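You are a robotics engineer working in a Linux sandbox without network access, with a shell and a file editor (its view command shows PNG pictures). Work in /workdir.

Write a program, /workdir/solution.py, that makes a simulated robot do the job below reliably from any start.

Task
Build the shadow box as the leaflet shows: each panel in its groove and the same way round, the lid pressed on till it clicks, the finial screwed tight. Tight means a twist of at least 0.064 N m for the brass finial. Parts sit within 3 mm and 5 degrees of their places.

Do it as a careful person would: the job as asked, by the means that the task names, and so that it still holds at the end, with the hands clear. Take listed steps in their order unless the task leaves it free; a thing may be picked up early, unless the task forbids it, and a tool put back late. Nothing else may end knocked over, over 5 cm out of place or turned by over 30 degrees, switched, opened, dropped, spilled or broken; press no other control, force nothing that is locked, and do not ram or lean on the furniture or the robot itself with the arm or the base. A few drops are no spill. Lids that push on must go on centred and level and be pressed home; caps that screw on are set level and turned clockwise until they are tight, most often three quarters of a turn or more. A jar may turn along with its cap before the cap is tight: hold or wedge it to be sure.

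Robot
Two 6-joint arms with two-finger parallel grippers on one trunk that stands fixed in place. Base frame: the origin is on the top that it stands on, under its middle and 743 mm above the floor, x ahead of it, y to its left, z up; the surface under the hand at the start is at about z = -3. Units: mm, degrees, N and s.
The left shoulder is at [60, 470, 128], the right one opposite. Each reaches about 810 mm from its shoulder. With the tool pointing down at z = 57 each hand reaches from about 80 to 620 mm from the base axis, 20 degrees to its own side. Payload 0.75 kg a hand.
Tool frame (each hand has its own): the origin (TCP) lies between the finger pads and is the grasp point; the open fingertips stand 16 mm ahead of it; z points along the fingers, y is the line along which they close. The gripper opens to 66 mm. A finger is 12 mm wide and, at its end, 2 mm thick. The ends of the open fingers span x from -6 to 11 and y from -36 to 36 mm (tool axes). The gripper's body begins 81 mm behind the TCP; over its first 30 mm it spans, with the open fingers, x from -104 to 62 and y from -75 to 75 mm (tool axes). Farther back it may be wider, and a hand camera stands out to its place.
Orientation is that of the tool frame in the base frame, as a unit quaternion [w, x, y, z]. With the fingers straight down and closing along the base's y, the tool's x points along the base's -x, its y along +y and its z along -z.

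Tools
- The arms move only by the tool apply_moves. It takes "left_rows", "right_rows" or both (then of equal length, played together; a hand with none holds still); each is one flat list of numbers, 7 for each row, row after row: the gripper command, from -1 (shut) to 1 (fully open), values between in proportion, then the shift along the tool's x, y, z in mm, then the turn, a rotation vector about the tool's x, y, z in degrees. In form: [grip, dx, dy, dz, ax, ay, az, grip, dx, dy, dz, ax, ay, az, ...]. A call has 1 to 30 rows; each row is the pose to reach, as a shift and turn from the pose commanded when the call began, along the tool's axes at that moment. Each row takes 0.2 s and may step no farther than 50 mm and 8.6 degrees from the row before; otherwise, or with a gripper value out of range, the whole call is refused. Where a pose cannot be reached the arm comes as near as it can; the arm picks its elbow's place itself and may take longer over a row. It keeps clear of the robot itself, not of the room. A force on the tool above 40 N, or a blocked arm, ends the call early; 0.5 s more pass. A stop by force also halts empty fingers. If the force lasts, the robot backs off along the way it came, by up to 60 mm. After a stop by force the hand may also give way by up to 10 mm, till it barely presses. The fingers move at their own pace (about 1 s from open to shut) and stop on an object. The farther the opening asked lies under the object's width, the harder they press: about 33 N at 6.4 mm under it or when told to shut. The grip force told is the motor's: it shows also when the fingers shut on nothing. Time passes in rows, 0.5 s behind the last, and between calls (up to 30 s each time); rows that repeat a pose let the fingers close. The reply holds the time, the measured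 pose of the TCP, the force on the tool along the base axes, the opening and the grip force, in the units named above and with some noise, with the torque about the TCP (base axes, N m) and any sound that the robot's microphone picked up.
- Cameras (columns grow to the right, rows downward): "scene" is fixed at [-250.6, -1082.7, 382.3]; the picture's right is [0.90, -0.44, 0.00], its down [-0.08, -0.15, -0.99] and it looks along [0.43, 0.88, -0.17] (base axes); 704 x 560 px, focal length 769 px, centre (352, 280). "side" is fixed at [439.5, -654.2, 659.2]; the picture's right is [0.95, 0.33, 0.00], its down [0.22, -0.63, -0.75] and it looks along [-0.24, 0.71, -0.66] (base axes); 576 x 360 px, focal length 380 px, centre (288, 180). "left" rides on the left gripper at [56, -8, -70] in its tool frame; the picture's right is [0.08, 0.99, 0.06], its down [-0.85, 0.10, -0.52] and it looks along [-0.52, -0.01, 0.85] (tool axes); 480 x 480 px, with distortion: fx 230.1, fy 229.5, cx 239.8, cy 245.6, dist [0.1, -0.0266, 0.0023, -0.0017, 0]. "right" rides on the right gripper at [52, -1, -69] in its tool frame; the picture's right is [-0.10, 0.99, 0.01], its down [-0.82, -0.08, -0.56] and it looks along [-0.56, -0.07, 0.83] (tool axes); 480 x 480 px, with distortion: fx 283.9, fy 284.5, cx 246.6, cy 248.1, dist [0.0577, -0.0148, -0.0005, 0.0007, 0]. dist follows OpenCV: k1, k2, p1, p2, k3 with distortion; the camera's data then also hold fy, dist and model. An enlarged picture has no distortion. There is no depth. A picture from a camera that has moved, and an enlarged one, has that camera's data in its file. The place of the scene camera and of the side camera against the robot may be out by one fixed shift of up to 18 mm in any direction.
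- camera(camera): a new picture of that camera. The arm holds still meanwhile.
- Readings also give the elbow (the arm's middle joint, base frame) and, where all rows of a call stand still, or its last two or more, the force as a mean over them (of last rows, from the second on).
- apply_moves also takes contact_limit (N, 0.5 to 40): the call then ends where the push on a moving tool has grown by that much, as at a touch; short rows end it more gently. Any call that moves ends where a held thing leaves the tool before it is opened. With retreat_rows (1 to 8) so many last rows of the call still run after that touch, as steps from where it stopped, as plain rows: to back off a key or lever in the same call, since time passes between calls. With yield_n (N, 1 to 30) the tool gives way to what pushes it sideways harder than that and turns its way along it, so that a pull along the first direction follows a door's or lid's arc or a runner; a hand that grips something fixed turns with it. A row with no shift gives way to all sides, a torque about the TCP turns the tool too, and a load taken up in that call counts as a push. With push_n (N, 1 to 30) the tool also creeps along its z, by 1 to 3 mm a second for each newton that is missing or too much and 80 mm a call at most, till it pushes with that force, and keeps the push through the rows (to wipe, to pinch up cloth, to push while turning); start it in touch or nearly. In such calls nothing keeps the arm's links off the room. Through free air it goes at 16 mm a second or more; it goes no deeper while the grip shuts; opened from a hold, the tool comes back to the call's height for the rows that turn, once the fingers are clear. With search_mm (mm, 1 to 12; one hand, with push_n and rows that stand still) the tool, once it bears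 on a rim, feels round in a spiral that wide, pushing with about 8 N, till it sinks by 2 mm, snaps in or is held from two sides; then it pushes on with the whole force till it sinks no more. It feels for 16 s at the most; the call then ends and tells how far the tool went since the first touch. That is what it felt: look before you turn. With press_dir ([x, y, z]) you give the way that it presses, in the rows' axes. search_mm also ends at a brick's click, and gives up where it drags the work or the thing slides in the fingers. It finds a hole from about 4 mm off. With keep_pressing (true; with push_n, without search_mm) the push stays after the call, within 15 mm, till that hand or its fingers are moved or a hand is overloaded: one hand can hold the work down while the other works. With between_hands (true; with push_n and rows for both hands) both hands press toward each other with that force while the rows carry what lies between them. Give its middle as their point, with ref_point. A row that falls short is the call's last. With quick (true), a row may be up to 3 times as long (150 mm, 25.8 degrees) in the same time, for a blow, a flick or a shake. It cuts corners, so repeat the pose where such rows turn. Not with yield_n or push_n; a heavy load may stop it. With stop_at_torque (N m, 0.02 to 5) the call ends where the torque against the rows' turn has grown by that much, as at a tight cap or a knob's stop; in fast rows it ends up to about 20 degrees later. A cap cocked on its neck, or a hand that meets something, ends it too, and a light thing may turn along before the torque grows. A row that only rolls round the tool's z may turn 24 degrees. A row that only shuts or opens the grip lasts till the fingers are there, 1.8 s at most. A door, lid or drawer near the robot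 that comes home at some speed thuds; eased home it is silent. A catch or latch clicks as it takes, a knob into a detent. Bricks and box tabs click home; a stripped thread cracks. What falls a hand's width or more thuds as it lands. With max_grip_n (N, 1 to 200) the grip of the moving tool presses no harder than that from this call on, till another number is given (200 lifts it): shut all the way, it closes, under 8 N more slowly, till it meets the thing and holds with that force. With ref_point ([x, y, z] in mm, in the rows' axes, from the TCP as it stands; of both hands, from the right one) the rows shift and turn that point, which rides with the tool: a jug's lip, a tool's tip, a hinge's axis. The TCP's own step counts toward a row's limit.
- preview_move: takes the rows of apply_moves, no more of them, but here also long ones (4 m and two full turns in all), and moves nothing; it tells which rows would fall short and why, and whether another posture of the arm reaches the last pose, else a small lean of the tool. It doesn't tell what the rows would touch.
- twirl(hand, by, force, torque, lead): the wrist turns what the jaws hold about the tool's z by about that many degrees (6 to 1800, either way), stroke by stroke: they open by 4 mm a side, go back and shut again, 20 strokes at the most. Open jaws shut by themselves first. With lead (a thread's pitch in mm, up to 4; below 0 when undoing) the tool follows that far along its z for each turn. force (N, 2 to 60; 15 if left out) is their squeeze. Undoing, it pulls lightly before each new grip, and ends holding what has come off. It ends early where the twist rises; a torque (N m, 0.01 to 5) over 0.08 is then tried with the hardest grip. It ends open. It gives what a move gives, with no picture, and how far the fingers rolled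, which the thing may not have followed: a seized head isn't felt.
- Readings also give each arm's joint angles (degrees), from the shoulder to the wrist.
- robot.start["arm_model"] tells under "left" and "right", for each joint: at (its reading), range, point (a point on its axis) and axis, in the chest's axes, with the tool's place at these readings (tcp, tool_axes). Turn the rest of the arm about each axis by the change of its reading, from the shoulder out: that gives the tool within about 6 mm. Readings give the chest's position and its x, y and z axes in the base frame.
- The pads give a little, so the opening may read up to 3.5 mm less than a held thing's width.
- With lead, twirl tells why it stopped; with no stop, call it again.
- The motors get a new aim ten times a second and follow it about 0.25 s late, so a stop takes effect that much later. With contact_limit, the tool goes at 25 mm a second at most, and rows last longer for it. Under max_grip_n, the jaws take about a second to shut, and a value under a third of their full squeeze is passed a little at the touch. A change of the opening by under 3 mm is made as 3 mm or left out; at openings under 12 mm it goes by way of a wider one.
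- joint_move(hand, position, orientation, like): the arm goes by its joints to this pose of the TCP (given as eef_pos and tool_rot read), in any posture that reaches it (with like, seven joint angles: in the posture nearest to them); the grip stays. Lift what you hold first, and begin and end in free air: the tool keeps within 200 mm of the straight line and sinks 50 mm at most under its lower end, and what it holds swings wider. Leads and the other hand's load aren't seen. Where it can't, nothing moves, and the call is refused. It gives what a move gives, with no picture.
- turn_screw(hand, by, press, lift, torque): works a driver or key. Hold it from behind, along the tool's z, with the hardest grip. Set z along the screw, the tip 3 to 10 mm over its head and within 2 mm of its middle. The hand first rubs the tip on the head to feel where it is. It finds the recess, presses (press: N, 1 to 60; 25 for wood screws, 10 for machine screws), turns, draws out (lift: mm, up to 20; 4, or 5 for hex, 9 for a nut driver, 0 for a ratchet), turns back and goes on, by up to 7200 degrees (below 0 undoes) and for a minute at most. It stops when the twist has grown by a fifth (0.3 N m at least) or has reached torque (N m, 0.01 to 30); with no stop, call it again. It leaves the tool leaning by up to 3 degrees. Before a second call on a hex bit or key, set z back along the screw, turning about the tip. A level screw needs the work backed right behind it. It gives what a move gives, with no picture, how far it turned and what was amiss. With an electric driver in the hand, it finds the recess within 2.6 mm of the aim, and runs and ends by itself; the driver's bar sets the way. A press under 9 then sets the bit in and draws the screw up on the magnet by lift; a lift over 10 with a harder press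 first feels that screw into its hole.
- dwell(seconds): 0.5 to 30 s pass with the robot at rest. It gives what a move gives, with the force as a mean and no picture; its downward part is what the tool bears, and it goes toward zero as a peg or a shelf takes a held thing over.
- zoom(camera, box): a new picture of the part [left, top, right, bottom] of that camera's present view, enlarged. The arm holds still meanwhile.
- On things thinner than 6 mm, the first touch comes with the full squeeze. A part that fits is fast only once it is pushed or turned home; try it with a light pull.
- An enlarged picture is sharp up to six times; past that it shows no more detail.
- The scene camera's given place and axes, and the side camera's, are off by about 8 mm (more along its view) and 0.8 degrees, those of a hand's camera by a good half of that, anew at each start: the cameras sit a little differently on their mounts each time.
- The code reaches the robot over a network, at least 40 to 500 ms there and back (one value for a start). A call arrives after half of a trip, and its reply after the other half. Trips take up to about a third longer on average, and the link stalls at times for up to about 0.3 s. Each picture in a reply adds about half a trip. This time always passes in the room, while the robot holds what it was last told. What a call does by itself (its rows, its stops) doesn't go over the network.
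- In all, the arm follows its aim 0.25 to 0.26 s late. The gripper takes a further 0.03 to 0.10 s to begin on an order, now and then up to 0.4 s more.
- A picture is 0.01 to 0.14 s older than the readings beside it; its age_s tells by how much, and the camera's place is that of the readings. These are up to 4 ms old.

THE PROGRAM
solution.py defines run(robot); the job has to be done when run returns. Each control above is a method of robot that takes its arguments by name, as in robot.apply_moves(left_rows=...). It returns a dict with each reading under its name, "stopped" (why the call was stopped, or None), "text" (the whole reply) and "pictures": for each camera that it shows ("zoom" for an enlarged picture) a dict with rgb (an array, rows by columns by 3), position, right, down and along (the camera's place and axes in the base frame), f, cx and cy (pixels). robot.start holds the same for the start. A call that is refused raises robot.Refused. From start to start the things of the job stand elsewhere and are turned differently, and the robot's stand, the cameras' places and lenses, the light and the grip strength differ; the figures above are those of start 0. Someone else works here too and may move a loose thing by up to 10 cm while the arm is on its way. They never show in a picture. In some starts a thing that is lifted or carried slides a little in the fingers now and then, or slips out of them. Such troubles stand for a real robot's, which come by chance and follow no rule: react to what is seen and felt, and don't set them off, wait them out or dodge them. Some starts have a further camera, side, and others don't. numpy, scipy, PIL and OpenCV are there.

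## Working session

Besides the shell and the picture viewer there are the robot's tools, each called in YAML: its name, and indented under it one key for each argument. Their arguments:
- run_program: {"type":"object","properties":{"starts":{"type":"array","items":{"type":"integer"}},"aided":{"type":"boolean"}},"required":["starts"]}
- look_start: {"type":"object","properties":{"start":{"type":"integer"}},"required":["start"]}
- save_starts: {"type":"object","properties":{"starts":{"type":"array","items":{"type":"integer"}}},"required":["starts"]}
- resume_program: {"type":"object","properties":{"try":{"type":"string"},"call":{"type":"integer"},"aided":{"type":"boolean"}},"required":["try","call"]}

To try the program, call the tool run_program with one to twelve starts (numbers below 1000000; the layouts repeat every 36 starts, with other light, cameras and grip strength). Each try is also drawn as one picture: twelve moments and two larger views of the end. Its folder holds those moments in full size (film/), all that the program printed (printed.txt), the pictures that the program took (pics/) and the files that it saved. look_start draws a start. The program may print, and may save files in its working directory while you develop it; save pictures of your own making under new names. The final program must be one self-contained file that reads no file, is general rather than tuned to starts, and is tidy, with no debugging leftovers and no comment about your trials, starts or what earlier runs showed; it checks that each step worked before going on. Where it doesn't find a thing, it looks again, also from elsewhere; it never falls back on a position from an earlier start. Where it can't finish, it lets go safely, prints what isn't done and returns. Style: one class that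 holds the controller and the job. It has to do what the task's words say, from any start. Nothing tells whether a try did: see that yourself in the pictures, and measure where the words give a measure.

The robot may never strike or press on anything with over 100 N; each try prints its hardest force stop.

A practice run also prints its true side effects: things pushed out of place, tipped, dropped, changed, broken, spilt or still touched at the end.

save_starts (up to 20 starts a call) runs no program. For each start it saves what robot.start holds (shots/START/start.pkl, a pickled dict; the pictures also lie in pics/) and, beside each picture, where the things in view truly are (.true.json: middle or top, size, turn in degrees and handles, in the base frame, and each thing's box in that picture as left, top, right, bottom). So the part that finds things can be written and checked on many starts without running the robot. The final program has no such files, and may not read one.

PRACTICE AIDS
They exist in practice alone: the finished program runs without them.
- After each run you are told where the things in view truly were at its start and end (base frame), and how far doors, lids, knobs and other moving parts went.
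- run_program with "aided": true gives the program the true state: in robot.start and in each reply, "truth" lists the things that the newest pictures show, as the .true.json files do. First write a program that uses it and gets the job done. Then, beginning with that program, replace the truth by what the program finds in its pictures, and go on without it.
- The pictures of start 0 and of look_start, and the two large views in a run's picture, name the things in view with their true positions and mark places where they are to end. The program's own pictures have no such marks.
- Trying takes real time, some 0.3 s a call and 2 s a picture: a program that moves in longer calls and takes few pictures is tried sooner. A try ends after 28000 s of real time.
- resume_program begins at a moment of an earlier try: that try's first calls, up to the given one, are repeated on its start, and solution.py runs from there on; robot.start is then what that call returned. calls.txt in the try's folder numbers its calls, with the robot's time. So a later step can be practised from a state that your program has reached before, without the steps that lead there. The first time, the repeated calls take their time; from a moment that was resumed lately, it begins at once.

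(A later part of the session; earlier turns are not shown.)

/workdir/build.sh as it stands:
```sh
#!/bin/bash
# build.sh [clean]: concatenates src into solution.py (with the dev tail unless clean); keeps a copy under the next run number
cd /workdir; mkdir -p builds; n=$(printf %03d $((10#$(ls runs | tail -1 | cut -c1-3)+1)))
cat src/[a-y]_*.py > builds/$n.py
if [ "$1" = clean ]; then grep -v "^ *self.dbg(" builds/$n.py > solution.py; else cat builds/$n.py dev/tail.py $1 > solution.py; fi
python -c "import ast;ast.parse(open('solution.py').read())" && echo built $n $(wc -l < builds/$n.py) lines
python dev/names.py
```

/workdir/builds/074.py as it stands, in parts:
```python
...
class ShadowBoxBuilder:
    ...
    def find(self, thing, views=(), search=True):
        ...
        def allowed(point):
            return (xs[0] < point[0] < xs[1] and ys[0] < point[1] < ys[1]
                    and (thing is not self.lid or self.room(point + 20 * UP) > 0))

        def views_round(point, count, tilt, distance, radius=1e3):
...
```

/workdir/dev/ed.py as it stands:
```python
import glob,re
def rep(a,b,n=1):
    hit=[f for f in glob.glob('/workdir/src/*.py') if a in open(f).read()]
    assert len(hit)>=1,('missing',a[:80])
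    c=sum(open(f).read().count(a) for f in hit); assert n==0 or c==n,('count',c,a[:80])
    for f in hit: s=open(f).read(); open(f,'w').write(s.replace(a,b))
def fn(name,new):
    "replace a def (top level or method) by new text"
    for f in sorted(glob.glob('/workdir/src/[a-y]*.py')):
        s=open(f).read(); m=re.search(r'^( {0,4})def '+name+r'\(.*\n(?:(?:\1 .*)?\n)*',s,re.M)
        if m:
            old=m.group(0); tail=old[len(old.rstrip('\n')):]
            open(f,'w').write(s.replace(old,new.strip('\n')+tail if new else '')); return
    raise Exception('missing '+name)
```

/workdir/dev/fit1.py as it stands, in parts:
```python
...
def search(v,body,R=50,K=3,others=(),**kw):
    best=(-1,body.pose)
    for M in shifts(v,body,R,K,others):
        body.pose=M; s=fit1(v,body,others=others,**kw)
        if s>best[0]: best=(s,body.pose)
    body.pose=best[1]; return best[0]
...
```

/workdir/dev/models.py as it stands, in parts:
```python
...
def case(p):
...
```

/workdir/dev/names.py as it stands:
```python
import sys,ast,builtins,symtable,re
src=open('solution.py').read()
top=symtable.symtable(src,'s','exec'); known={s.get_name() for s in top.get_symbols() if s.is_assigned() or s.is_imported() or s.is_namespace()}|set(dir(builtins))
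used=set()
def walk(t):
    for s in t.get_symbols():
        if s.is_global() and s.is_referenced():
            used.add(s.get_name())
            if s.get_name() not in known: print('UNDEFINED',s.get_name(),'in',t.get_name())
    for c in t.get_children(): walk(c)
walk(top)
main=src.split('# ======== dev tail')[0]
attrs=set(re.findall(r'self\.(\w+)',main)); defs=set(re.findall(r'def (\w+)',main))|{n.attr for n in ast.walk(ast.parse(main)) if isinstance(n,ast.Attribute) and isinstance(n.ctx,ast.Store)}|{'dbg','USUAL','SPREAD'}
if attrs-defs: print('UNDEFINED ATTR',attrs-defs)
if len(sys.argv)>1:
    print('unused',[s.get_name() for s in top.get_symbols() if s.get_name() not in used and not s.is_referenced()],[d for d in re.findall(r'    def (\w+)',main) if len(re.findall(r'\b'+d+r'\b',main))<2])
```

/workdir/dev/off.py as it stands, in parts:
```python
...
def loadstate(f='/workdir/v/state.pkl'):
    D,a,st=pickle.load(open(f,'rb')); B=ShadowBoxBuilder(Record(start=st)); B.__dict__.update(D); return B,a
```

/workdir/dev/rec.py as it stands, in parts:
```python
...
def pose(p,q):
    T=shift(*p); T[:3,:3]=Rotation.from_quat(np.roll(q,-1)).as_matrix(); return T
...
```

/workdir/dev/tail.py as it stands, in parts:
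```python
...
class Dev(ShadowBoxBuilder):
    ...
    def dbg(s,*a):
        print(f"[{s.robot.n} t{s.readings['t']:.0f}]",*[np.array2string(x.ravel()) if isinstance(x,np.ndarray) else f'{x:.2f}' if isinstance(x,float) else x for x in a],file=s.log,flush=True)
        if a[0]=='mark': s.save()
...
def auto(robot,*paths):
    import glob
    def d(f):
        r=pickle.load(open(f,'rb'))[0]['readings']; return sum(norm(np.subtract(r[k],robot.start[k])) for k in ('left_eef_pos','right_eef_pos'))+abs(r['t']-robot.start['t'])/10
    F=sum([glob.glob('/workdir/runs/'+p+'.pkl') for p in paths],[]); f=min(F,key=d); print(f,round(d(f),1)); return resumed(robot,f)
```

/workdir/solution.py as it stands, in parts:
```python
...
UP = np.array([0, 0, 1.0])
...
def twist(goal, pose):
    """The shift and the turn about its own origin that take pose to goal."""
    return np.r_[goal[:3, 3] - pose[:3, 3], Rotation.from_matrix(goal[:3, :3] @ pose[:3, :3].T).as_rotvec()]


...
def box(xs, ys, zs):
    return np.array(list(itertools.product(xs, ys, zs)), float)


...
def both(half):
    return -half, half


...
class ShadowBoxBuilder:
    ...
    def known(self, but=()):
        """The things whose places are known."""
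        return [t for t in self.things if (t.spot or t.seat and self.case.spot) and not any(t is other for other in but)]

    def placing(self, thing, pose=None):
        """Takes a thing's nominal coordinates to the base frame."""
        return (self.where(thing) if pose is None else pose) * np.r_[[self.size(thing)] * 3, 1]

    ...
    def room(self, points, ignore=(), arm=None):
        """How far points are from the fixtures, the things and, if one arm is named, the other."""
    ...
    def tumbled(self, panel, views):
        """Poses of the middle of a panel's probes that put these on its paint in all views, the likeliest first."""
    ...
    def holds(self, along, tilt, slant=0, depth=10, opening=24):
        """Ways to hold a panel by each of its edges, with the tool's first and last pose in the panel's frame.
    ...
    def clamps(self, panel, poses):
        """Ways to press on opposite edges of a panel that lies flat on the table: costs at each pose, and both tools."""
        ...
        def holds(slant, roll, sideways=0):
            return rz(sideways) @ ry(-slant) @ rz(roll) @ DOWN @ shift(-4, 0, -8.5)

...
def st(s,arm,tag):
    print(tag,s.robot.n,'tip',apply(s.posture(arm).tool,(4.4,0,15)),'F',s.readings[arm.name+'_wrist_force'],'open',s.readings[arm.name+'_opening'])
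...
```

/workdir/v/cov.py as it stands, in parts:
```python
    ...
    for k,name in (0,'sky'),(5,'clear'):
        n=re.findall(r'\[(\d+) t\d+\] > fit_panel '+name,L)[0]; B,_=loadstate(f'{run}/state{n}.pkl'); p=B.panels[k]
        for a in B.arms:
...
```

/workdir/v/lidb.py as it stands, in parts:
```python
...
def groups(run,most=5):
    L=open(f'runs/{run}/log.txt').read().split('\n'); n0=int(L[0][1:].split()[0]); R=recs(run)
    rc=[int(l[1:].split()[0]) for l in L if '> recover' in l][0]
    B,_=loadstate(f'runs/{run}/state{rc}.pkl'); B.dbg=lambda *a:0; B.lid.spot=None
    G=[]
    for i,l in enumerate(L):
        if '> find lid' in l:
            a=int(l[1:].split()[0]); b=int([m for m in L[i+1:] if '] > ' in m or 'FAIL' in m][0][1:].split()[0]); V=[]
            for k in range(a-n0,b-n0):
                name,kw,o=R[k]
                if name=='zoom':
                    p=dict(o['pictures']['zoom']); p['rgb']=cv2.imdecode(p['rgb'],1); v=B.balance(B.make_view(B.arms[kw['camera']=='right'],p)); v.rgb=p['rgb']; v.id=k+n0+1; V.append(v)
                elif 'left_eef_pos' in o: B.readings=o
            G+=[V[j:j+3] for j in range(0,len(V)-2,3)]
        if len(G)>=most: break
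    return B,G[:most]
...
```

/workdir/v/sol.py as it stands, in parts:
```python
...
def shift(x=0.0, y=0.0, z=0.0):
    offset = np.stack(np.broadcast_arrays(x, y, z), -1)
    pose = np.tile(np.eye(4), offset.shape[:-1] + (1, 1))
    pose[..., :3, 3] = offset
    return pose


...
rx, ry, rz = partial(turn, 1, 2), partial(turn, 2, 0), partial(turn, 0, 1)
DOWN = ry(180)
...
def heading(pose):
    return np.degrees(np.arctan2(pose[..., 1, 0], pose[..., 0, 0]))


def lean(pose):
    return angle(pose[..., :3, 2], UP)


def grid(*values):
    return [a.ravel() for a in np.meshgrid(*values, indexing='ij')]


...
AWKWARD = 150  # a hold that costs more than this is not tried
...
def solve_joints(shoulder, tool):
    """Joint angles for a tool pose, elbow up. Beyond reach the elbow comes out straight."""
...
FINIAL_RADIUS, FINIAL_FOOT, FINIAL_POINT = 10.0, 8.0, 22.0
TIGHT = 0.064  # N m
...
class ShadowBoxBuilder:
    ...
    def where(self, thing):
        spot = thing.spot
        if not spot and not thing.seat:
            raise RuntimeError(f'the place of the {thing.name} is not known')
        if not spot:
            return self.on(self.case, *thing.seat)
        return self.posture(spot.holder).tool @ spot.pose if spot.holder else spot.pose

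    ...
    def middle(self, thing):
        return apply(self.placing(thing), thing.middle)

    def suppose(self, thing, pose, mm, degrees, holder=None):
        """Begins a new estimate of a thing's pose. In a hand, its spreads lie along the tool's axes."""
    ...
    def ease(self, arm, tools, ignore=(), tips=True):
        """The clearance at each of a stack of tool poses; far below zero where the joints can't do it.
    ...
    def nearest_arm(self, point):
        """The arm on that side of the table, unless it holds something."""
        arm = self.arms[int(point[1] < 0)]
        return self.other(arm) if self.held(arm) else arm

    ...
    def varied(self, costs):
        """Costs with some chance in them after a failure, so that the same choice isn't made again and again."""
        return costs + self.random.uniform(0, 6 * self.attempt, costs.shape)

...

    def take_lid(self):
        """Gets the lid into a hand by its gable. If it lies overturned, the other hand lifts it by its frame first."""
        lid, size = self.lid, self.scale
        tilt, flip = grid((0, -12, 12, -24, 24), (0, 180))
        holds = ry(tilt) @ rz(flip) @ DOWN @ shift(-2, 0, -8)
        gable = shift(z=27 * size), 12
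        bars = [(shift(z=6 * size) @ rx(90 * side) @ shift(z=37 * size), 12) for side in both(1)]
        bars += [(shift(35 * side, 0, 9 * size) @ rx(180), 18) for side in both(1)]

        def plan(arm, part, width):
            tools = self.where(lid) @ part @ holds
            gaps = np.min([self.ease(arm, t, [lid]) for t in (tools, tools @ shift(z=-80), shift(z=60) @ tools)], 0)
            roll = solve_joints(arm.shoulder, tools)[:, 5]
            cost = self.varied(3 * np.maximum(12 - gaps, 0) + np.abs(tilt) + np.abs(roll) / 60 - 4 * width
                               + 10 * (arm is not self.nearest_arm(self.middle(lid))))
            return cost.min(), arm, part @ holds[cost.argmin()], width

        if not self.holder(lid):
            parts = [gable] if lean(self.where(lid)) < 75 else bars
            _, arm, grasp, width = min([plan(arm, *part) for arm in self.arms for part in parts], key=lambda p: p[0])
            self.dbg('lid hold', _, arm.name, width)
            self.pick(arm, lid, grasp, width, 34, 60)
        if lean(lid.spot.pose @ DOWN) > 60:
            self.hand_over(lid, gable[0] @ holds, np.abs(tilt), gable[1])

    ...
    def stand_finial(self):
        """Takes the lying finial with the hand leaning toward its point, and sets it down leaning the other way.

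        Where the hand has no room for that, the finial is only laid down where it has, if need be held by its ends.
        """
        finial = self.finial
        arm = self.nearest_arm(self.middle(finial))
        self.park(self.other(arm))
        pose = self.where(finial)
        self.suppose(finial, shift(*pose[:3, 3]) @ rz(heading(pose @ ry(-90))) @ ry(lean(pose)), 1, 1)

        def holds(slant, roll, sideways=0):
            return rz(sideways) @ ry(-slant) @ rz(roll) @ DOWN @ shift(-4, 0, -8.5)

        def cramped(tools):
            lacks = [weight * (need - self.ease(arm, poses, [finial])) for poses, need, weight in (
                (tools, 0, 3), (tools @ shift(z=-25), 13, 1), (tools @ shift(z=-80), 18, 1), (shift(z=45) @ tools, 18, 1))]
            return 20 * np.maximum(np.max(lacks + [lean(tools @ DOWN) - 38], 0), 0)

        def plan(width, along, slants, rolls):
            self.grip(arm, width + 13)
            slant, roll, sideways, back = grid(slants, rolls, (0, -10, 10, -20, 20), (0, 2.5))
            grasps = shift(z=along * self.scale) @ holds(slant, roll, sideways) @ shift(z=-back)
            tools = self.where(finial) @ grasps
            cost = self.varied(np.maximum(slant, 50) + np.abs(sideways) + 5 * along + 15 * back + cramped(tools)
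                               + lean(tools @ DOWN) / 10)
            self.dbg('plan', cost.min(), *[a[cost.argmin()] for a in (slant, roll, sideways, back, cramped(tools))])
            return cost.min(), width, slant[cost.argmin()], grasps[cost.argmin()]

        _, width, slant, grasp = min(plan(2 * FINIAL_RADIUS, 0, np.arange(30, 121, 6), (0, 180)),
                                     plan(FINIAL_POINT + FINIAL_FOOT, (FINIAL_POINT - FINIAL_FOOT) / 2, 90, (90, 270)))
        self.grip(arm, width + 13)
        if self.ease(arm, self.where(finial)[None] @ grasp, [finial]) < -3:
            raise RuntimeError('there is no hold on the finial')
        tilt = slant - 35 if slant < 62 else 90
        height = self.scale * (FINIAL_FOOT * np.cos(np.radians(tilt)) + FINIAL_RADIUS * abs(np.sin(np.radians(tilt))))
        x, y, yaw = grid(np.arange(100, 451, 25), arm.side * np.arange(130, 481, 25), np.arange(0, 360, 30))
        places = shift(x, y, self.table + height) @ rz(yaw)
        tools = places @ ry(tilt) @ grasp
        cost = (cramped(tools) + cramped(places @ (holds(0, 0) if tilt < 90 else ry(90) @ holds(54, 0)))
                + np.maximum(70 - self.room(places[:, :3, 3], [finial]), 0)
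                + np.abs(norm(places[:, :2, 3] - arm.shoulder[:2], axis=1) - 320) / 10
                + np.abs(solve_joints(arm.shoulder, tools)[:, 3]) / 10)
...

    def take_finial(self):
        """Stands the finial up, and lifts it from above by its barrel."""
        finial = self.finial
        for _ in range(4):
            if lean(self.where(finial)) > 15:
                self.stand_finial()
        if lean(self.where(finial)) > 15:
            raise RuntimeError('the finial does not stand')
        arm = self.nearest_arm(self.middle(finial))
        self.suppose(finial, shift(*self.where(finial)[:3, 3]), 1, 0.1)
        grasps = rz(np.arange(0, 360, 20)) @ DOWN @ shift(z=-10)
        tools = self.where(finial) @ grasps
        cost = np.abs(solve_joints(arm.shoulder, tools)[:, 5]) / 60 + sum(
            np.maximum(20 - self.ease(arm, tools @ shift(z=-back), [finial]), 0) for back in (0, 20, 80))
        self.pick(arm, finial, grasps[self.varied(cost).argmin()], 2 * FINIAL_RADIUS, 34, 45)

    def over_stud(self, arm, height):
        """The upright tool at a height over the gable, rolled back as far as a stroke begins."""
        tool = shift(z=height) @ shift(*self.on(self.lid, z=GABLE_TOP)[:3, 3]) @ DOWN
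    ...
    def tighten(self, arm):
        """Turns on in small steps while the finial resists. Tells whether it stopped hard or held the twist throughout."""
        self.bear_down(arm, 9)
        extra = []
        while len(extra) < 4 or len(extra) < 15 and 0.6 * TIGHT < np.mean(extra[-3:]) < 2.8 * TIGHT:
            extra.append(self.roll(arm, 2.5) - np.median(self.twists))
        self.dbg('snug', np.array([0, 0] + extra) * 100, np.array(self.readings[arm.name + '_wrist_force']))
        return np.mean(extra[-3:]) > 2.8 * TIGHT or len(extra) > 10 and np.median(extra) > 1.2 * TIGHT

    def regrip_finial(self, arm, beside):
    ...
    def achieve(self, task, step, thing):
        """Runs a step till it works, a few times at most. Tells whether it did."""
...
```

View /workdir/v/a.png

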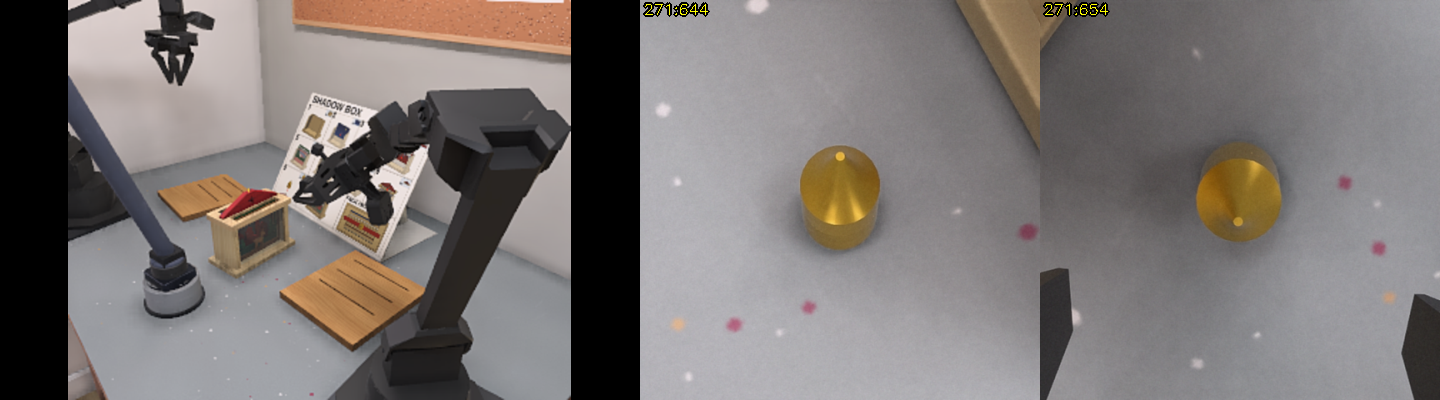

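```bash
cd /workdir && cat > v/e.py <<'E'
from ed import *
rep('''        """Takes the lying finial with the hand leaning toward its point, and sets it down leaning the other way.

        Where the hand has no room for that, the finial is only laid down where it has, if need be held by its ends.
        """
''','''        """Stands the finial in a free place. The hand takes it leaning toward its point and then leans the other way.

        Where the hand has no room for that, the finial is only laid down where it has, if need be held by its ends.
        """
''')
rep('''        self.suppose(finial, shift(*pose[:3, 3]) @ rz(heading(pose @ ry(-90))) @ ry(lean(pose)), 1, 1)
''','''        lying = lean(pose) > 15
        self.suppose(finial, shift(*pose[:3, 3]) @ rz(heading(pose @ ry(-90))) @ ry(lying * lean(pose)), 1, 1)
        sides = (0, -10, 10, -20, 20) if lying else np.arange(0, 360, 30)
''')
rep("grid(slants, rolls, (0, -10, 10, -20, 20), (0, 2.5))","grid(slants, rolls, sides, (0, 2.5))")
rep('''            cost = self.varied(np.maximum(slant, 50) + np.abs(sideways) + 5 * along + 15 * back + cramped(tools)
                               + lean(tools @ DOWN) / 10)
''','''            cost = self.varied(np.maximum(slant, 50) + lying * np.abs(sideways) + 5 * along + 15 * back
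                               + cramped(tools) + lean(tools @ DOWN) / 10)
''')
rep("np.arange(30, 121, 6), (0, 180))","np.arange(30 * lying, 121, 6), (0, 180))")
rep("tilt = slant - 35 if slant < 62 else 90","tilt = max(slant - 35, 0) if slant < 62 else 90")
fn('take_finial','''
    def take_finial(self):
        """Lifts the finial from above by its barrel, once it stands with room for the hand."""
        finial, grasps = self.finial, rz(np.arange(0, 360, 20)) @ DOWN @ shift(z=-10)
        for _ in range(5):
            arm, upright = self.nearest_arm(self.middle(finial)), shift(*self.where(finial)[:3, 3])
            tools = upright @ grasps
            gaps = np.array([self.ease(arm, tools @ shift(z=-back), [finial]) for back in (0, 20, 80)])
            free = (gaps.min(0) > 0) & (self.ease(arm, tools, [finial], False) > 6)
            if lean(self.where(finial)) < 15 and free.any():
                break
            self.stand_finial()
        else:
            raise RuntimeError('the finial does not stand')
        self.suppose(finial, upright, 1, 0.1)
        cost = np.abs(solve_joints(arm.shoulder, tools)[:, 5]) / 60 + np.maximum(20 - gaps, 0).sum(0) + 1e3 * ~free
        self.pick(arm, finial, grasps[self.varied(cost).argmin()], 2 * FINIAL_RADIUS, 34, 45)
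''')
rep("""            cost = self.varied(3 * np.maximum(12 - gaps, 0) + np.abs(tilt) + np.abs(roll) / 60 - 4 * width
                               + 10 * (arm is not self.nearest_arm(self.middle(lid))))
""","""            cost = self.varied(3 * np.maximum(12 - gaps, 0) + 1e3 * (gaps < -4) + np.abs(tilt) + np.abs(roll) / 60
                               - 4 * width + 10 * (arm is not self.nearest_arm(self.middle(lid))))
""")
rep("""            _, arm, grasp, width = min([plan(arm, *part) for arm in self.arms for part in parts], key=lambda p: p[0])
            self.dbg('lid hold', _, arm.name, width)
""","""            cost, arm, grasp, width = min([plan(arm, *part) for arm in self.arms for part in parts], key=lambda p: p[0])
            self.dbg('lid hold', cost, arm.name, width)
            if cost > AWKWARD:
                raise RuntimeError('there is no hold on the lid')
""")
E
./py v/e.py; cat > v/t.py <<'E'
from off import *
import re
class Stop(Exception): pass
def probe(f,what):
    B,_=loadstate(f); B.dbg=lambda *a:0; B.park=lambda a:0; B.grip=lambda a,o:setattr(a,'opening',o); out=[]
    def pick(arm,t,g,w,o,r):
        T=B.where(t)[None]@g; out.append((arm.name[0],round(lean(T[0]@DOWN)),round(B.ease(arm,T,[t])[0]),round(B.ease(arm,T,[t],False)[0]))); raise Stop
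    B.pick=pick; sf=B.stand_finial; B.stand_finial=lambda:(out.append('move%d'%lean(B.where(B.finial))),sf())
    try: getattr(B,what)()
    except Stop: pass
    except RuntimeError as e: out.append(str(e))
    return out
lid=[]
for run in sorted(glob.glob('runs/076*')+glob.glob('runs/075*')+glob.glob('runs/061*')):
    L=open(run+'/log.txt').read(); R=[]
    for n in re.findall(r'\[(\d+) t\d+\] > fit_lid',L)[:1]: lid+=probe(f'{run}/state{n}.pkl','take_lid')
    for n in re.findall(r'\[(\d+) t\d+\] > fit_finial',L):
        o=probe(f'{run}/state{n}.pkl','take_finial')
        if not(isinstance(o[0],str) and int(o[0][4:])>15): R.append(o)
    if R: print(run[5:],str(R).replace(' ','').replace("'",''))
print(str(lid).replace(' ','').replace("'",''))
E
./py v/t.py; grep -A200 "> screw_finial" runs/076_start275/log.txt | grep "rolled\|TEXT\|grip\|snug" | cut -c1-100 | sed -n 14,36p
```

```text
076_start269 [[(l,0,1,32)]]
076_start271 [[move0,(l,36,0,13)],[move0,(l,36,0,13)],[move0,(l,36,0,13)],[move0,(l,36,1,14)]]
076_start272 [[(l,0,2,19)]]
076_start275 [[(l,0,0,21)]]
076_start276 [[move0,(l,36,0,15)]]
[(r,0,17,56),(l,0,16,56),(r,12,11,45),(r,9,12,25),(r,8,15,38),(r,1,19,59),(r,6,15,28),(r,1,17,63),(r,7,14,44),(r,0,18,63),(r,6,16,23),(r,9,13,56),(r,0,18,36),(r,1,18,48),(r,0,17,58),(r,12,14,21),(r,0,17,51),(r,9,15,55),(r,0,16,55),(r,8,13,56),(r,1,16,33)]
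[885 t1876] rolled 0.04 [-0.7  0.7  9.3] [201.2   0.7 158.8]
[886 t1880] rolled 0.06 [-0.2  0.6  8.9] [201.1   0.8 158.6]
[899 t1908]   grip 17.60
[901 t1915] rolled 0.07 [-0.1  1.1  6.6] [200.3   1.1 161.3]
[903 t1921] rolled 0.05 [-0.2  1.7  9.2] [201.3   1.2 160.3]
[904 t1925] rolled 0.03 [ 1.5 -2.1 11.6] [201.2   0.2 159.4]
[915 t1948]   grip 17.60
[918 t1955] rolled 0.09 [-0.5 -0.2  7.6] [201.7   0.5 159.4]
[920 t1961] rolled 0.03 [-0.4 -0.1  9.6] [200.5   0.2 159.1]
[921 t1965] rolled 0.04 [-0.4  2.  11.1] [200.3   1.3 158.6]
[932 t1988]   grip 17.60
[935 t1996] rolled 0.02 [ 0.4 -1.5  7.4] [201.7   0.8 161.1]
[937 t2001] rolled 0.04 [-0.7 -2.2 11.6] [200.7   0.6 160.4]
[938 t2006] rolled 0.07 [0.1 0.3 7.6] [200.6   1.2 160. ]
[949 t2028]   grip 17.60
[951 t2036] rolled 0.06 [ 0.2 -2.2  6.2] [202.4   1.9 160.6]
[953 t2041] rolled 0.12 [-0.2 -1.5  8.8] [200.1   0.1 159.9]
[964 t2064]   grip 17.80
[971 t2072] snug [0. 0. 2. 3. 3. 4.] [-0.3 -3.4  5.4]
[973 t2076]   TEXT ['stopped in row 6 (left hand): the torque grew by the amount asked; the commande
[982 t2090]   grip 18.00
[999 t2109] snug [ 0.  0.  7.  4.  8.  6.  8.  5.  4.  7.  7.  6.  4.  4.  9. 12. 16.] [-0.9 -0.4  3
[1001 t2116]   TEXT ['stopped in row 16 (left hand): the held thing left the tool; the commanded pos
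```

```bash
cd /workdir && sed -i 's/free = (gaps.min(0) > 0) &/free = (gaps.min(0) > -8) \&/' src/h_top.py && ./py v/t.py | head -5; grep -A200 "> screw_finial" runs/076_start275/log.txt | grep "rolled\|TEXT\|grip\|snug" | cut -c1-125 | sed 's/stopped in//; s/(left hand)//; s/; the comm.*//' | sed -n 37,70p
```

```text
076_start269 [[(l,0,1,32)]]
076_start271 [[move0,(l,36,0,13)],[move0,(l,36,0,13)],[move0,(l,36,0,13)],[move0,(l,36,1,14)]]
076_start272 [[(l,0,2,19)]]
076_start275 [[(l,0,0,21)]]
076_start276 [[(l,0,0,34)]]
[1031 t2173]   grip 17.80
[1036 t2180]   TEXT [' row 3 : the torque grew by the amount asked
[1046 t2197]   grip 18.00
[1063 t2215] snug [ 0.  0.  7.  9. 11.  7.  5.  6.  6.  6.  4.  5.  4.  6.  8. 14. 16.] [-0.4 -0.8  5.2]
[1065 t2223]   TEXT [' row 19 : the held thing left the tool
[1097 t2288]   grip 17.80
[1101 t2294]   TEXT [' row 4 : the torque grew by the amount asked
[1111 t2310]   grip 18.00
[1122 t2322] snug [ 0.  0.  7.  9.  4.  9. 10.  5.  5.  1.] [-0.1 -1.4  5.4]
[1124 t2325]   TEXT [' row 5 : the torque grew by the amount asked
[1136 t2347]   grip 18.00
[1147 t2360] snug [ 0.  0.  3.  5.  6. 10. 10.  8.  3.  3.  4.] [-0.5 -1.8  3.2]
[1149 t2362]   TEXT [' row 3 : the torque grew by the amount asked
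[1160 t2382]   grip 18.00
[1177 t2400] snug [ 0.  0. 11.  3.  7.  3.  8.  8.  7.  7.  4.  6.  2.  6. 10. 11. 17.] [-0.2 -3.9  8.8]
[1178 t2405]   TEXT [' row 19 : the held thing left the tool
[1210 t2470]   grip 17.60
[1212 t2473]   TEXT [' row 3 : the torque grew by the amount asked
[1222 t2490]   grip 18.00
[1239 t2508] snug [ 0.  0.  5.  4.  6.  6.  4.  6. 12.  8.  7.  4.  4.  7.  8. 15. 18.] [-1.  -1.8  6. ]
[1241 t2512]   TEXT [' row 13 : the held thing left the tool
[1273 t2575]   grip 17.80
[1276 t2579]   TEXT [' row 4 : the torque grew by the amount asked
[1285 t2594]   grip 18.00
[1301 t2611] snug [ 0.  0. 10.  9. 12. 10.  9. 10.  8.  4. 10.  2.  6.  4.  6. 11. 13.] [ 0.7 -1.5  5.3]
```

```bash
cd /workdir && python - <<'E'
import glob,re,numpy as np
for run in sorted(glob.glob('runs/06[01]*')+glob.glob('runs/07[56]*')+glob.glob('runs/059*')):
    if '275' in run: continue
    try: L=open(run+'/log.txt').read()
    except: continue
    if '> screw_finial' not in L: continue
    ev=[]
    for l in L[L.index('> screw_finial'):].split('\n'):
        if 'snug' in l: ev.append('S('+','.join(str(int(float(x))) for x in re.search(r'snug \[(.*?)\]',l).group(1).split()[2:])+')')
        elif 'rolled' in l: ev.append('.')
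        elif 'torque grew' in l: ev.append('T')
        elif 'left the tool' in l and 'TEXT' in l: ev.append('L')
    s=''.join(ev).lstrip('.')
    if s.count('S')>1 or s.count(',')>8: print(run[5:],s)
E
```

```text
061_start245 TS(2,9,15,16,14,18,19,15,18,13,15,14,18,10,11)
061_start250 S(-1,-2,0,-1).........TS(7,12,16,15,18,10,11,10,9,6,0,8,9,13,22)
061_start251 S(5,6,6,6,6,7,15,16,19,18,16,14,11,8,6)
061_start253 TS(12,14,17,10,7,12,13,17,20,27)
075_start252 TS(14,19,18,15,14,18,14,12,16,12,10,11,10,7,10)
075_start256 TS(19,11,14,19,13,14,9,9,1,6,6,11,17,23,20)
076_start267 TS(9,7,6,4,2,5)TS(4,9,7,3,2,0)TS(11,3,10,3,1,5)TS(10,7,6,3,5,6,7,14,17,20,21)
076_start276 TS(8,8,10,13,11,10,12,5,9,6,6,2,6,8,13)
```

```bash
cd /workdir && cat > v/e.py <<'E'
from ed import *
rep('''        """Turns on in small steps while the finial resists. Tells whether it stopped hard or held the twist throughout."""
''','''        """Turns on in small steps while the finial resists, and tells whether it is tight.

        It is, if it stops hard, or if the fingers slide round it all the way and at times with well over the twist asked.
        """
''')
rep("""        return np.mean(extra[-3:]) > 2.8 * TIGHT or len(extra) > 10 and np.median(extra) > 1.2 * TIGHT
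""","""        return np.convolve(extra, [1 / 3] * 3).max() > (1.6 if len(extra) > 10 else 2.8) * TIGHT
""")
E
./py v/e.py; grep "> fit_finial" runs/076_start271/log.txt | cut -c1-14 | tr '\n' ' '; cp dev/x.py dev/x_lid.py; cat > dev/x.py <<'E'

def run(robot):
    B=auto(robot,'076_start271/state6??')
    print(B.achieve('fin',B.fit_finial,B.finial) and B.achieve('screw',B.screw_finial,B.finial))
E
./build.sh dev/x.py
```

```text
[448 t992] > f [523 t1152] >  [567 t1232] >  [649 t1396] >  [688 t1481] >  [728 t1561] >  [766 t1631] >  built 077 2188 lines
```

resume_program:
  try: "076_start271"
  call: 649

```text
start 271: the program ran to its end; ended at 1929 s after 254 calls; force stops 0; side effects: none; picture: runs/077_start271/film.png
truly, at the start (base frame, mm): grooved case middle [250.0, 44.0, 51.0], turned 67.0 degrees; sky panel middle [389.0, 285.0, 48.0], turned 77.0 degrees; hills panel middle [351.0, 294.0, 48.0], turned -103.0 degrees; village panel middle [196.0, -251.0, 48.0], turned 83.0 degrees; forest panel middle [312.0, 302.0, 48.0], turned -103.0 degrees; stag panel middle [245.0, -257.0, 48.0], turned 83.0 degrees; clear pane middle [294.0, -263.0, 48.0], turned 83.0 degrees; gabled lid middle [85.0, -278.0, 29.0], turned -87.0 degrees; brass finial middle [174.0, 317.0, 5.0], turned -76.0 degrees; panel board middle [307.0, 303.0, 3.0], turned -103.0 degrees; slotted board middle [220.0, -254.0, 3.0], turned -97.0 degrees
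truly, at the end (base frame, mm): grooved case middle [199.0, 2.0, 51.0], turned -1.0 degrees; sky panel middle [200.0, 30.0, 58.0], turned -1.0 degrees; hills panel middle [199.0, 19.0, 58.0], turned -1.0 degrees; village panel middle [200.0, 8.0, 58.0], turned -1.0 degrees; forest panel middle [199.0, -3.0, 58.0], turned -1.0 degrees; stag panel middle [199.0, -14.0, 58.0], turned -1.0 degrees; clear pane middle [199.0, -25.0, 58.0], turned -1.0 degrees; gabled lid middle [199.0, 2.0, 127.0], turned 179.0 degrees; brass finial middle [199.0, 2.0, 160.0], turned 60.0 degrees; slotted board middle [220.0, -254.0, 3.0], turned -97.0 degrees; shadow box leaflet middle [480.0, -43.0, 128.0], turned -101.0 degrees; panel board middle [304.0, 305.0, 3.0], turned -103.0 degrees
/workdir/runs/076_start271/state649.pkl 0.3
fin: stopped in row 15 (left hand): the held thing left the tool; the commanded pose is now the measured one
True
```

```bash
cd /workdir && ./build.sh clean && python dev/names.py 1; awk 'length>120{print FILENAME":"FNR":"length": "$0}' src/*.py | grep -v "self.dbg(" | cut -c5- ; grep -n -i "dbg\|start [0-9]\|trial\|TODO\|print(\|open(" solution.py; sed -n 1,32p solution.py; python -m pyflakes solution.py 2>&1 | head -3
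```

```text
built 078 2188 lines
unused ['run'] ['__init__']
b_shapes.py:107:121:                   box(both(82.6), (side * 36.1, side * 40.1), skirt), box((side * 78.6, side * 82.6), both(36.1), skirt)]
c_vision.py:27:125:     return Record(**{**vars(view), 'features': features, 'f': view.f / factor, 'centre': (view.centre + 0.5) / factor - 0.5})
d_estimate.py:26:121:             camera[:3, :3] = Rotation.from_matrix(np.c_[picture['right'], picture['down'], picture['along']]).as_matrix()
d_estimate.py:119:121:         return [t for t in self.things if (t.spot or t.seat and self.case.spot) and not any(t is other for other in but)]
d_estimate.py:183:123:             pull = weights * np.concatenate([self.USUAL - self.unknowns] + [twist(s.supposed, s.pose) for s in self.spots])
d_estimate.py:261:123:                 pose = fit_edges(coarse, thing.rough, size, pose, expected, covariance, others, (9, 7, 6, 5, 4, 3, 2)).pose
d_estimate.py:308:122:         votes = [[best_shift(*entry, thing.rough, self.placing(thing, pose), 6)[0] for entry in mapped] for pose in poses]
e_motion.py:6:125:         gaps = distances(points, bodies + [(t.hull, self.placing(t)) for t in self.known([*ignore, arm and self.held(arm)])])
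f_job.py:27:122:         for arm, across in zip(self.arms, sorted(np.outer(both(0.8), self.where(self.case)[:3, 1]), key=lambda a: -a[1])):
f_job.py:71:123:             return xs[0] < point[0] < xs[1] and ys[0] < point[1] < ys[1] and (not fallen or self.room(point + 20 * UP) > 0)
f_job.py:132:122:             views = [self.look(arm, self.on(board, z=45)[:3, 3], side, 330, 160, self.things) for side in sides[:, :3, 2]]
f_job.py:164:122:         """Puts the open fingers round a thing, after a last look at it. grasp is the tool's pose in the thing's frame."""
g_fallen.py:70:122:             if all(norm(apply(pose, probes)[:, None] - apply(old, probes), axis=2).min(1).max() > 12 for old in distinct):
g_fallen.py:78:121:         poses = [pose @ each @ shift(z=height * self.scale) for pose in self.tumbled(panel, views)[:4] for each in turns]
g_fallen.py:152:122:         body = np.min([self.ease(arm, t, [panel], False) for t in (tools, tools @ shift(z=-80), shift(z=125) @ tools)], 0)
g_fallen.py:154:131:         itself = list(itertools.product(panel.solids if len(panel.solids) > 2 else [panel.hull], [self.placing(panel, np.eye(4))]))
g_fallen.py:163:132:                 + np.abs(solve_joints(arm.shoulder, tools)[..., [3, 5]]).sum(-1) / 60 + 20 * self.unfitness(arm, panel, holds.last))
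g_fallen.py:171:126:             costs = self.varied(np.vstack([self.hold_costs(arm, panel, self.where(panel)[None], holds) for arm in self.arms]))
g_fallen.py:210:126:         costs = np.hstack([self.hold_costs(each, panel, poses, holds) for each in self.arms] + [self.clamps(panel, poses)[0]])
g_fallen.py:239:121:         """Ways to press on opposite edges of a panel that lies flat on the table: costs at each pose, and both tools."""
g_fallen.py:245:127:         return np.maximum(costs[0][:, left], costs[1][:, right]) - 20 * leftward + 1e3 * unfit, holds.first[np.c_[left, right]]
g_fallen.py:291:121:         return poses[np.argmin(np.ptp(heights, axis=1) - 50 * self.ease(arm, self.tool_for(panel, shift(z=10) @ poses)))]
h_top.py:97:123:                 (tools, 0, 3), (tools @ shift(z=-25), 13, 1), (tools @ shift(z=-80), 18, 1), (shift(z=45) @ tools, 18, 1))]
h_top.py:207:122:         It is, if it stops hard, or if the fingers slide round it all the way and at times with well over the twist asked.
h_top.py:228:125:         """Turns the finial stroke by stroke till it resists, then tightens it with a new grip that can't catch the gable."""
2147:                print(f'{task}: {trouble}')
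2160:        print('Not done: ' + ', '.join(step[0] for step in steps) if steps else 'The shadow box is built.')
"""Builds the shadow box: six panels into their grooves, the lid pressed on, the finial screwed tight.

Every part is a union of convex solids whose edges are fitted to the hand cameras' pictures. All
sightings go into one least-squares estimate, which also yields the errors of the joint readings and
of the camera mounts. One hand carries a part while the other hand's camera watches it.

Lengths are in mm and poses are 4 x 4 matrices. Angles are in degrees, except in twists
(a shift and a rotation vector in radians, six numbers).
"""
import itertools
from functools import lru_cache, partial
from types import SimpleNamespace as Record

import cv2
import numpy as np
from numpy.linalg import inv, norm
from scipy import ndimage
from scipy.linalg import block_diag
from scipy.optimize import linear_sum_assignment
from scipy.spatial import ConvexHull
from scipy.spatial.transform import Rotation

# ---------------------------------------------------------------------------------------- poses


def shift(x=0.0, y=0.0, z=0.0):
    offset = np.stack(np.broadcast_arrays(x, y, z), -1)
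    pose = np.tile(np.eye(4), offset.shape[:-1] + (1, 1))
    pose[..., :3, 3] = offset
    return pose
python3.13: No module named pyflakes
```

```bash
cd /workdir && cp solution.py v/before.py && cat > v/e.py <<'E'
from ed import *
import glob
def brk(at):
    "break the line before the text `at`, aligned with the innermost open bracket"
    hits=[(f,i,l) for f in glob.glob('/workdir/src/*.py') for i,l in enumerate(open(f).read().split('\n')) if len(l)>120 and at in l and 'self.dbg(' not in l]
    assert len(hits)==1,(at,len(hits))
    f,i,l=hits[0]; k=l.index(at); st=[]
    for j,c in enumerate(l[:k]):
        if c in '([{': st.append(j+1)
        elif c in ')]}' and st: st.pop()
    ind=st[-1] if st else len(l)-len(l.lstrip())
    L=open(f).read().split('\n'); L[i]=l[:k].rstrip()+'\n'+' '*ind+l[k:]; open(f,'w').write('\n'.join(L))
for at in ["box((side * 78.6","'centre': (view.centre + 0.5)","if (t.spot or t.seat and self.case.spot)","+ [twist(s.supposed","(9, 7, 6, 5, 4, 3, 2)","for pose in poses]",
  "for t in self.known([*ignore","for side in sides[:, :3, 2]]","for old in distinct)","for pose in self.tumbled(panel, views)[:4]","for t in (tools, tools @ shift(z=-80), shift(z=125)",
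  "[self.placing(panel, np.eye(4))]","+ 20 * self.unfitness","for arm in self.arms]))","+ [self.clamps(panel, poses)[0]]","- 50 * self.ease","(shift(z=45) @ tools, 18, 1)"]: brk(at)
rep("""            camera[:3, :3] = Rotation.from_matrix(np.c_[picture['right'], picture['down'], picture['along']]).as_matrix()
""","""            axes = np.c_[picture['right'], picture['down'], picture['along']]
            camera[:3, :3] = Rotation.from_matrix(axes).as_matrix()
""")
rep("""        for arm, across in zip(self.arms, sorted(np.outer(both(0.8), self.where(self.case)[:3, 1]), key=lambda a: -a[1])):
""","""        broadsides = sorted(np.outer(both(0.8), self.where(self.case)[:3, 1]), key=lambda side: -side[1])
        for arm, across in zip(self.arms, broadsides):
""")
rep("""            return xs[0] < point[0] < xs[1] and ys[0] < point[1] < ys[1] and (not fallen or self.room(point + 20 * UP) > 0)
""","""            return (xs[0] < point[0] < xs[1] and ys[0] < point[1] < ys[1]
                    and (not fallen or self.room(point + 20 * UP) > 0))
""")
rep("after a last look at it. grasp is the tool's pose in the thing's frame.","after a last look at it. grasp is the tool's pose in its frame.")
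rep("Ways to press on opposite edges of a panel that lies flat on the table: costs","Ways to press on opposite edges of a panel lying flat on the table: costs")
rep("""        return np.maximum(costs[0][:, left], costs[1][:, right]) - 20 * leftward + 1e3 * unfit, holds.first[np.c_[left, right]]
""","""        return (np.maximum(costs[0][:, left], costs[1][:, right]) - 20 * leftward + 1e3 * unfit,
                holds.first[np.c_[left, right]])
""")
rep("It is, if it stops hard, or if the fingers slide round it all the way and at times with well over the twist asked.","It is if it stops hard, or if the fingers slide round it all the way, at times with well over the twist asked.")
rep("Turns the finial stroke by stroke till it resists, then tightens it with a new grip that can't catch the gable.","Turns the finial stroke by stroke till it resists, then tightens it with a new grip, clear of the gable.")
E
./py v/e.py && ./build.sh clean && awk 'length>120' solution.py | wc -l; sed -n '/^# -* shapes/,/^def case_shape/p' solution.py | head -50; sed -n 1,60p src/c_vision.py
```

```text
built 078 2209 lines
0
# ---------------------------------------------------------------------------------------- shapes

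# Colours against the table's: warmth, its fall with lightness, magenta, their spread; lightness, its spread.
PAINTS = np.array([
    [0.13, 0.0, 0.0, 0.09, 0.2, 0.3],
    [0.4, 0.32, -0.045, 0.16, 0.0, 1.5],
    [0.66, 0.2, 0.0, 0.18, 0.0, 1.5],
    [0.95, 0.0, 0.44, 0.35, 0.0, 9.0],
    [1.12, 0.0, -0.27, 0.32, 0.0, 9.0],
    [0.1, 0.0, 0.0, 0.3, -1.3, 0.45],
    [-0.48, 0.0, 0.08, 0.25, -0.9, 0.7],
    [0.19, 0.25, -0.02, 0.16, 0.0, 0.7],
    [0.05, 0.0, -0.3, 0.2, -0.8, 0.7],
    [0.6, 0.15, 0.02, 0.24, -0.8, 0.45],
    [0.0, 0.0, -0.02, 0.15, 0.1, 0.45],
    [0.5, 0.0, -0.1, 0.4, 0.0, 0.6]])
PAPER, WOOD, OAK, RED, BRASS, BLACK, NAVY, WHITE, GREEN, BROWN, FROST, YELLOW = range(len(PAINTS))

# Nominal sizes; the kit's common scale is measured.
CASE_TOP, CASE_FLOOR, CASE_INNER, CASE_OUTER, CASE_DEPTH = 112.2, 10.7, 70.75, 77.8, 35.5
GROOVES = 27.5 - 11 * np.arange(6)
PANEL_HALF, PANEL_HEIGHT, PANEL_TOP_IN_SLOT = 70.0, 100.0, 103.2
SLOT_ROWS = ((-25, 25, 75), (-75, -25, 25), (5, 45, 85), (-85, -45, -5))
LID_SKIRT, GABLE_TOP, STUD_TOP = 7.0, 45.0, 51.6
LID_SEAT = CASE_TOP - LID_SKIRT
FINIAL_RADIUS, FINIAL_FOOT, FINIAL_POINT = 10.0, 8.0, 22.0
TIGHT = 0.064  # N m


def box(xs, ys, zs):
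    return np.array(list(itertools.product(xs, ys, zs)), float)


def prism(outline, axis, ends):
    return np.vstack([np.insert(np.array(outline, float), axis, end, 1) for end in ends])


def ring(radius, sides=20):
    return radius * rz(np.arange(sides) * 360 / sides)[:, :2, 0]


def both(half):
    return -half, half


def solid(corners, paint=BLACK):
    planes = ConvexHull(corners).equations
    planes = planes[np.unique(np.round(planes, 3) + 0.0, axis=0, return_index=True)[1]]
    on = (np.abs(corners @ planes[:, :3].T + planes[:, 3]) < 1e-3).astype(int)
    return Record(corners=corners, planes=planes, paint=paint, edges=corners[np.argwhere(np.tril(on @ on.T > 1, -1))])
# ---------------------------------------------------------------------------------------- pictures


def colour_features(rgb):
    """Lightness, warmth and magenta, all logarithmic."""
    red, green, blue = cv2.split(np.log(cv2.GaussianBlur(rgb.astype(np.float32), (0, 0), 0.8) + 12))
    return cv2.merge([(red + green + blue) / 3, red - blue, (red + blue) / 2 - green])


def commonest_colour(features):
    colour = np.median(features, 0)
    for radius in 0.2, 0.1, 0.05:
        distance = norm((features - colour) * [0.2, 1, 1], axis=1)
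        colour = np.median(features[distance <= max(radius, distance.min())], 0)
    return colour


def likeness(features, paint):
    warmth, fall, magenta, spread, lightness, latitude = np.moveaxis(PAINTS[paint], -1, 0)
    light, warm, pink = np.moveaxis(features, -1, 0)
    hue = ((warm + fall * light - warmth) ** 2 + 2 * (pink - magenta) ** 2) / spread ** 2
    return np.exp(-0.5 * (hue + ((light - lightness) / latitude) ** 2))


def shrink(view, factor):
    features = cv2.resize(view.features, None, fx=1 / factor, fy=1 / factor, interpolation=cv2.INTER_AREA)
    return Record(**{**vars(view), 'features': features, 'f': view.f / factor,
                     'centre': (view.centre + 0.5) / factor - 0.5})


def project(view, points):
    """Pixels and depths of points."""
    local = (points - view.pose[:3, 3]) @ view.pose[:3, :3]
    return local[..., :2] / np.maximum(local[..., 2:], 1) * view.f + view.centre, local[..., 2]


def pick_out(view, image, points):
    """What an image of a view holds at rows of points."""
    return cv2.remap(image, project(view, points)[0].astype(np.float32), None, cv2.INTER_LINEAR)


def sight_lines(view, pixels):
    return np.c_[(pixels - view.centre) / view.f, np.ones(len(pixels))] @ view.pose[:3, :3].T


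def cast(view, pixels, bodies):
    """Depth, paint and upward slope of the first face of bodies (solids, placing) at each pixel."""
    depth, paint, upward = np.full(len(pixels), 1e4), np.full(len(pixels), -1), np.zeros(len(pixels))
    columns, rows = pixels.T.copy()
    for solids, placing in bodies:
        back = inv(placing)
        eye, lines = apply(back, view.pose[:3, 3]), sight_lines(view, pixels) @ back[:3, :3].T
        for part in solids:
            corners = project(view, apply(placing, part.corners))[0]
            (left, top), (right, bottom) = corners.min(0), corners.max(0)
            near = np.flatnonzero((columns > left) & (columns < right) & (rows > top) & (rows < bottom))
            if len(near):
                rate = part.planes[:, :3] @ lines[near].T + 1e-12
                reach = -(part.planes[:, :3] @ eye + part.planes[:, 3])[:, None] / rate
                entries = np.where(rate < 0, reach, 0)
```

```bash
cd /workdir && wc solution.py && grep -n -i "dbg\|truth\|open(" solution.py | head -20; python3 -c "import ast;ast.parse(open('solution.py').read());print('ok')"; grep -n "^class \|^def " solution.py | head -80
```

```text
  2185  13757 118331 solution.py
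ok
26:def shift(x=0.0, y=0.0, z=0.0):
33:def turn(i, j, degrees):
47:def apply(pose, points):
53:def twist(goal, pose):
58:def nudge(pose, step):
64:def swing(axes, pivots, point):
69:def unit(vectors):
73:def angle(a, b):
77:def heading(pose):
81:def lean(pose):
85:def grid(*values):
107:def links(shoulder, q):
118:def joint_axes(frames):
122:def solve_joints(shoulder, tool):
137:def within_limits(q, slack=0.0):
141:def weight_torques(frames):
149:def arm_balls(frames, opening, tips=True):
190:def box(xs, ys, zs):
194:def prism(outline, axis, ends):
198:def ring(radius, sides=20):
202:def both(half):
206:def solid(corners, paint=BLACK):
213:def wall(pose):
217:def wire(solids, step):
223:def distances(points, bodies):
230:def case_shape():
242:def panel_shape(paint, sill, *figures):
250:def panel_rim(inset):
256:def fir(x, height):
261:def lid_shape():
274:def finial_shape():
281:def leaflet_shape():
288:def finger_shape(opening):
324:def colour_features(rgb):
330:def commonest_colour(features):
338:def likeness(features, paint):
345:def shrink(view, factor):
351:def project(view, points):
357:def pick_out(view, image, points):
362:def sight_lines(view, pixels):
366:def cast(view, pixels, bodies):
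388:def lay_out(view, placing, points, tangents):
395:def visible_edges(view, solids, placing, others=(), spacing=4):
422:def match_edges(view, edges, pixels, normals, spread):
446:def fit_edges(view, solids, size, pose, expected, covariance, others, spreads):
472:def paint_maps(view, solids):
476:def best_shift(view, maps, solids, placing, reach, others=()):
492:class ShadowBoxBuilder:
2184:def run(robot):
```

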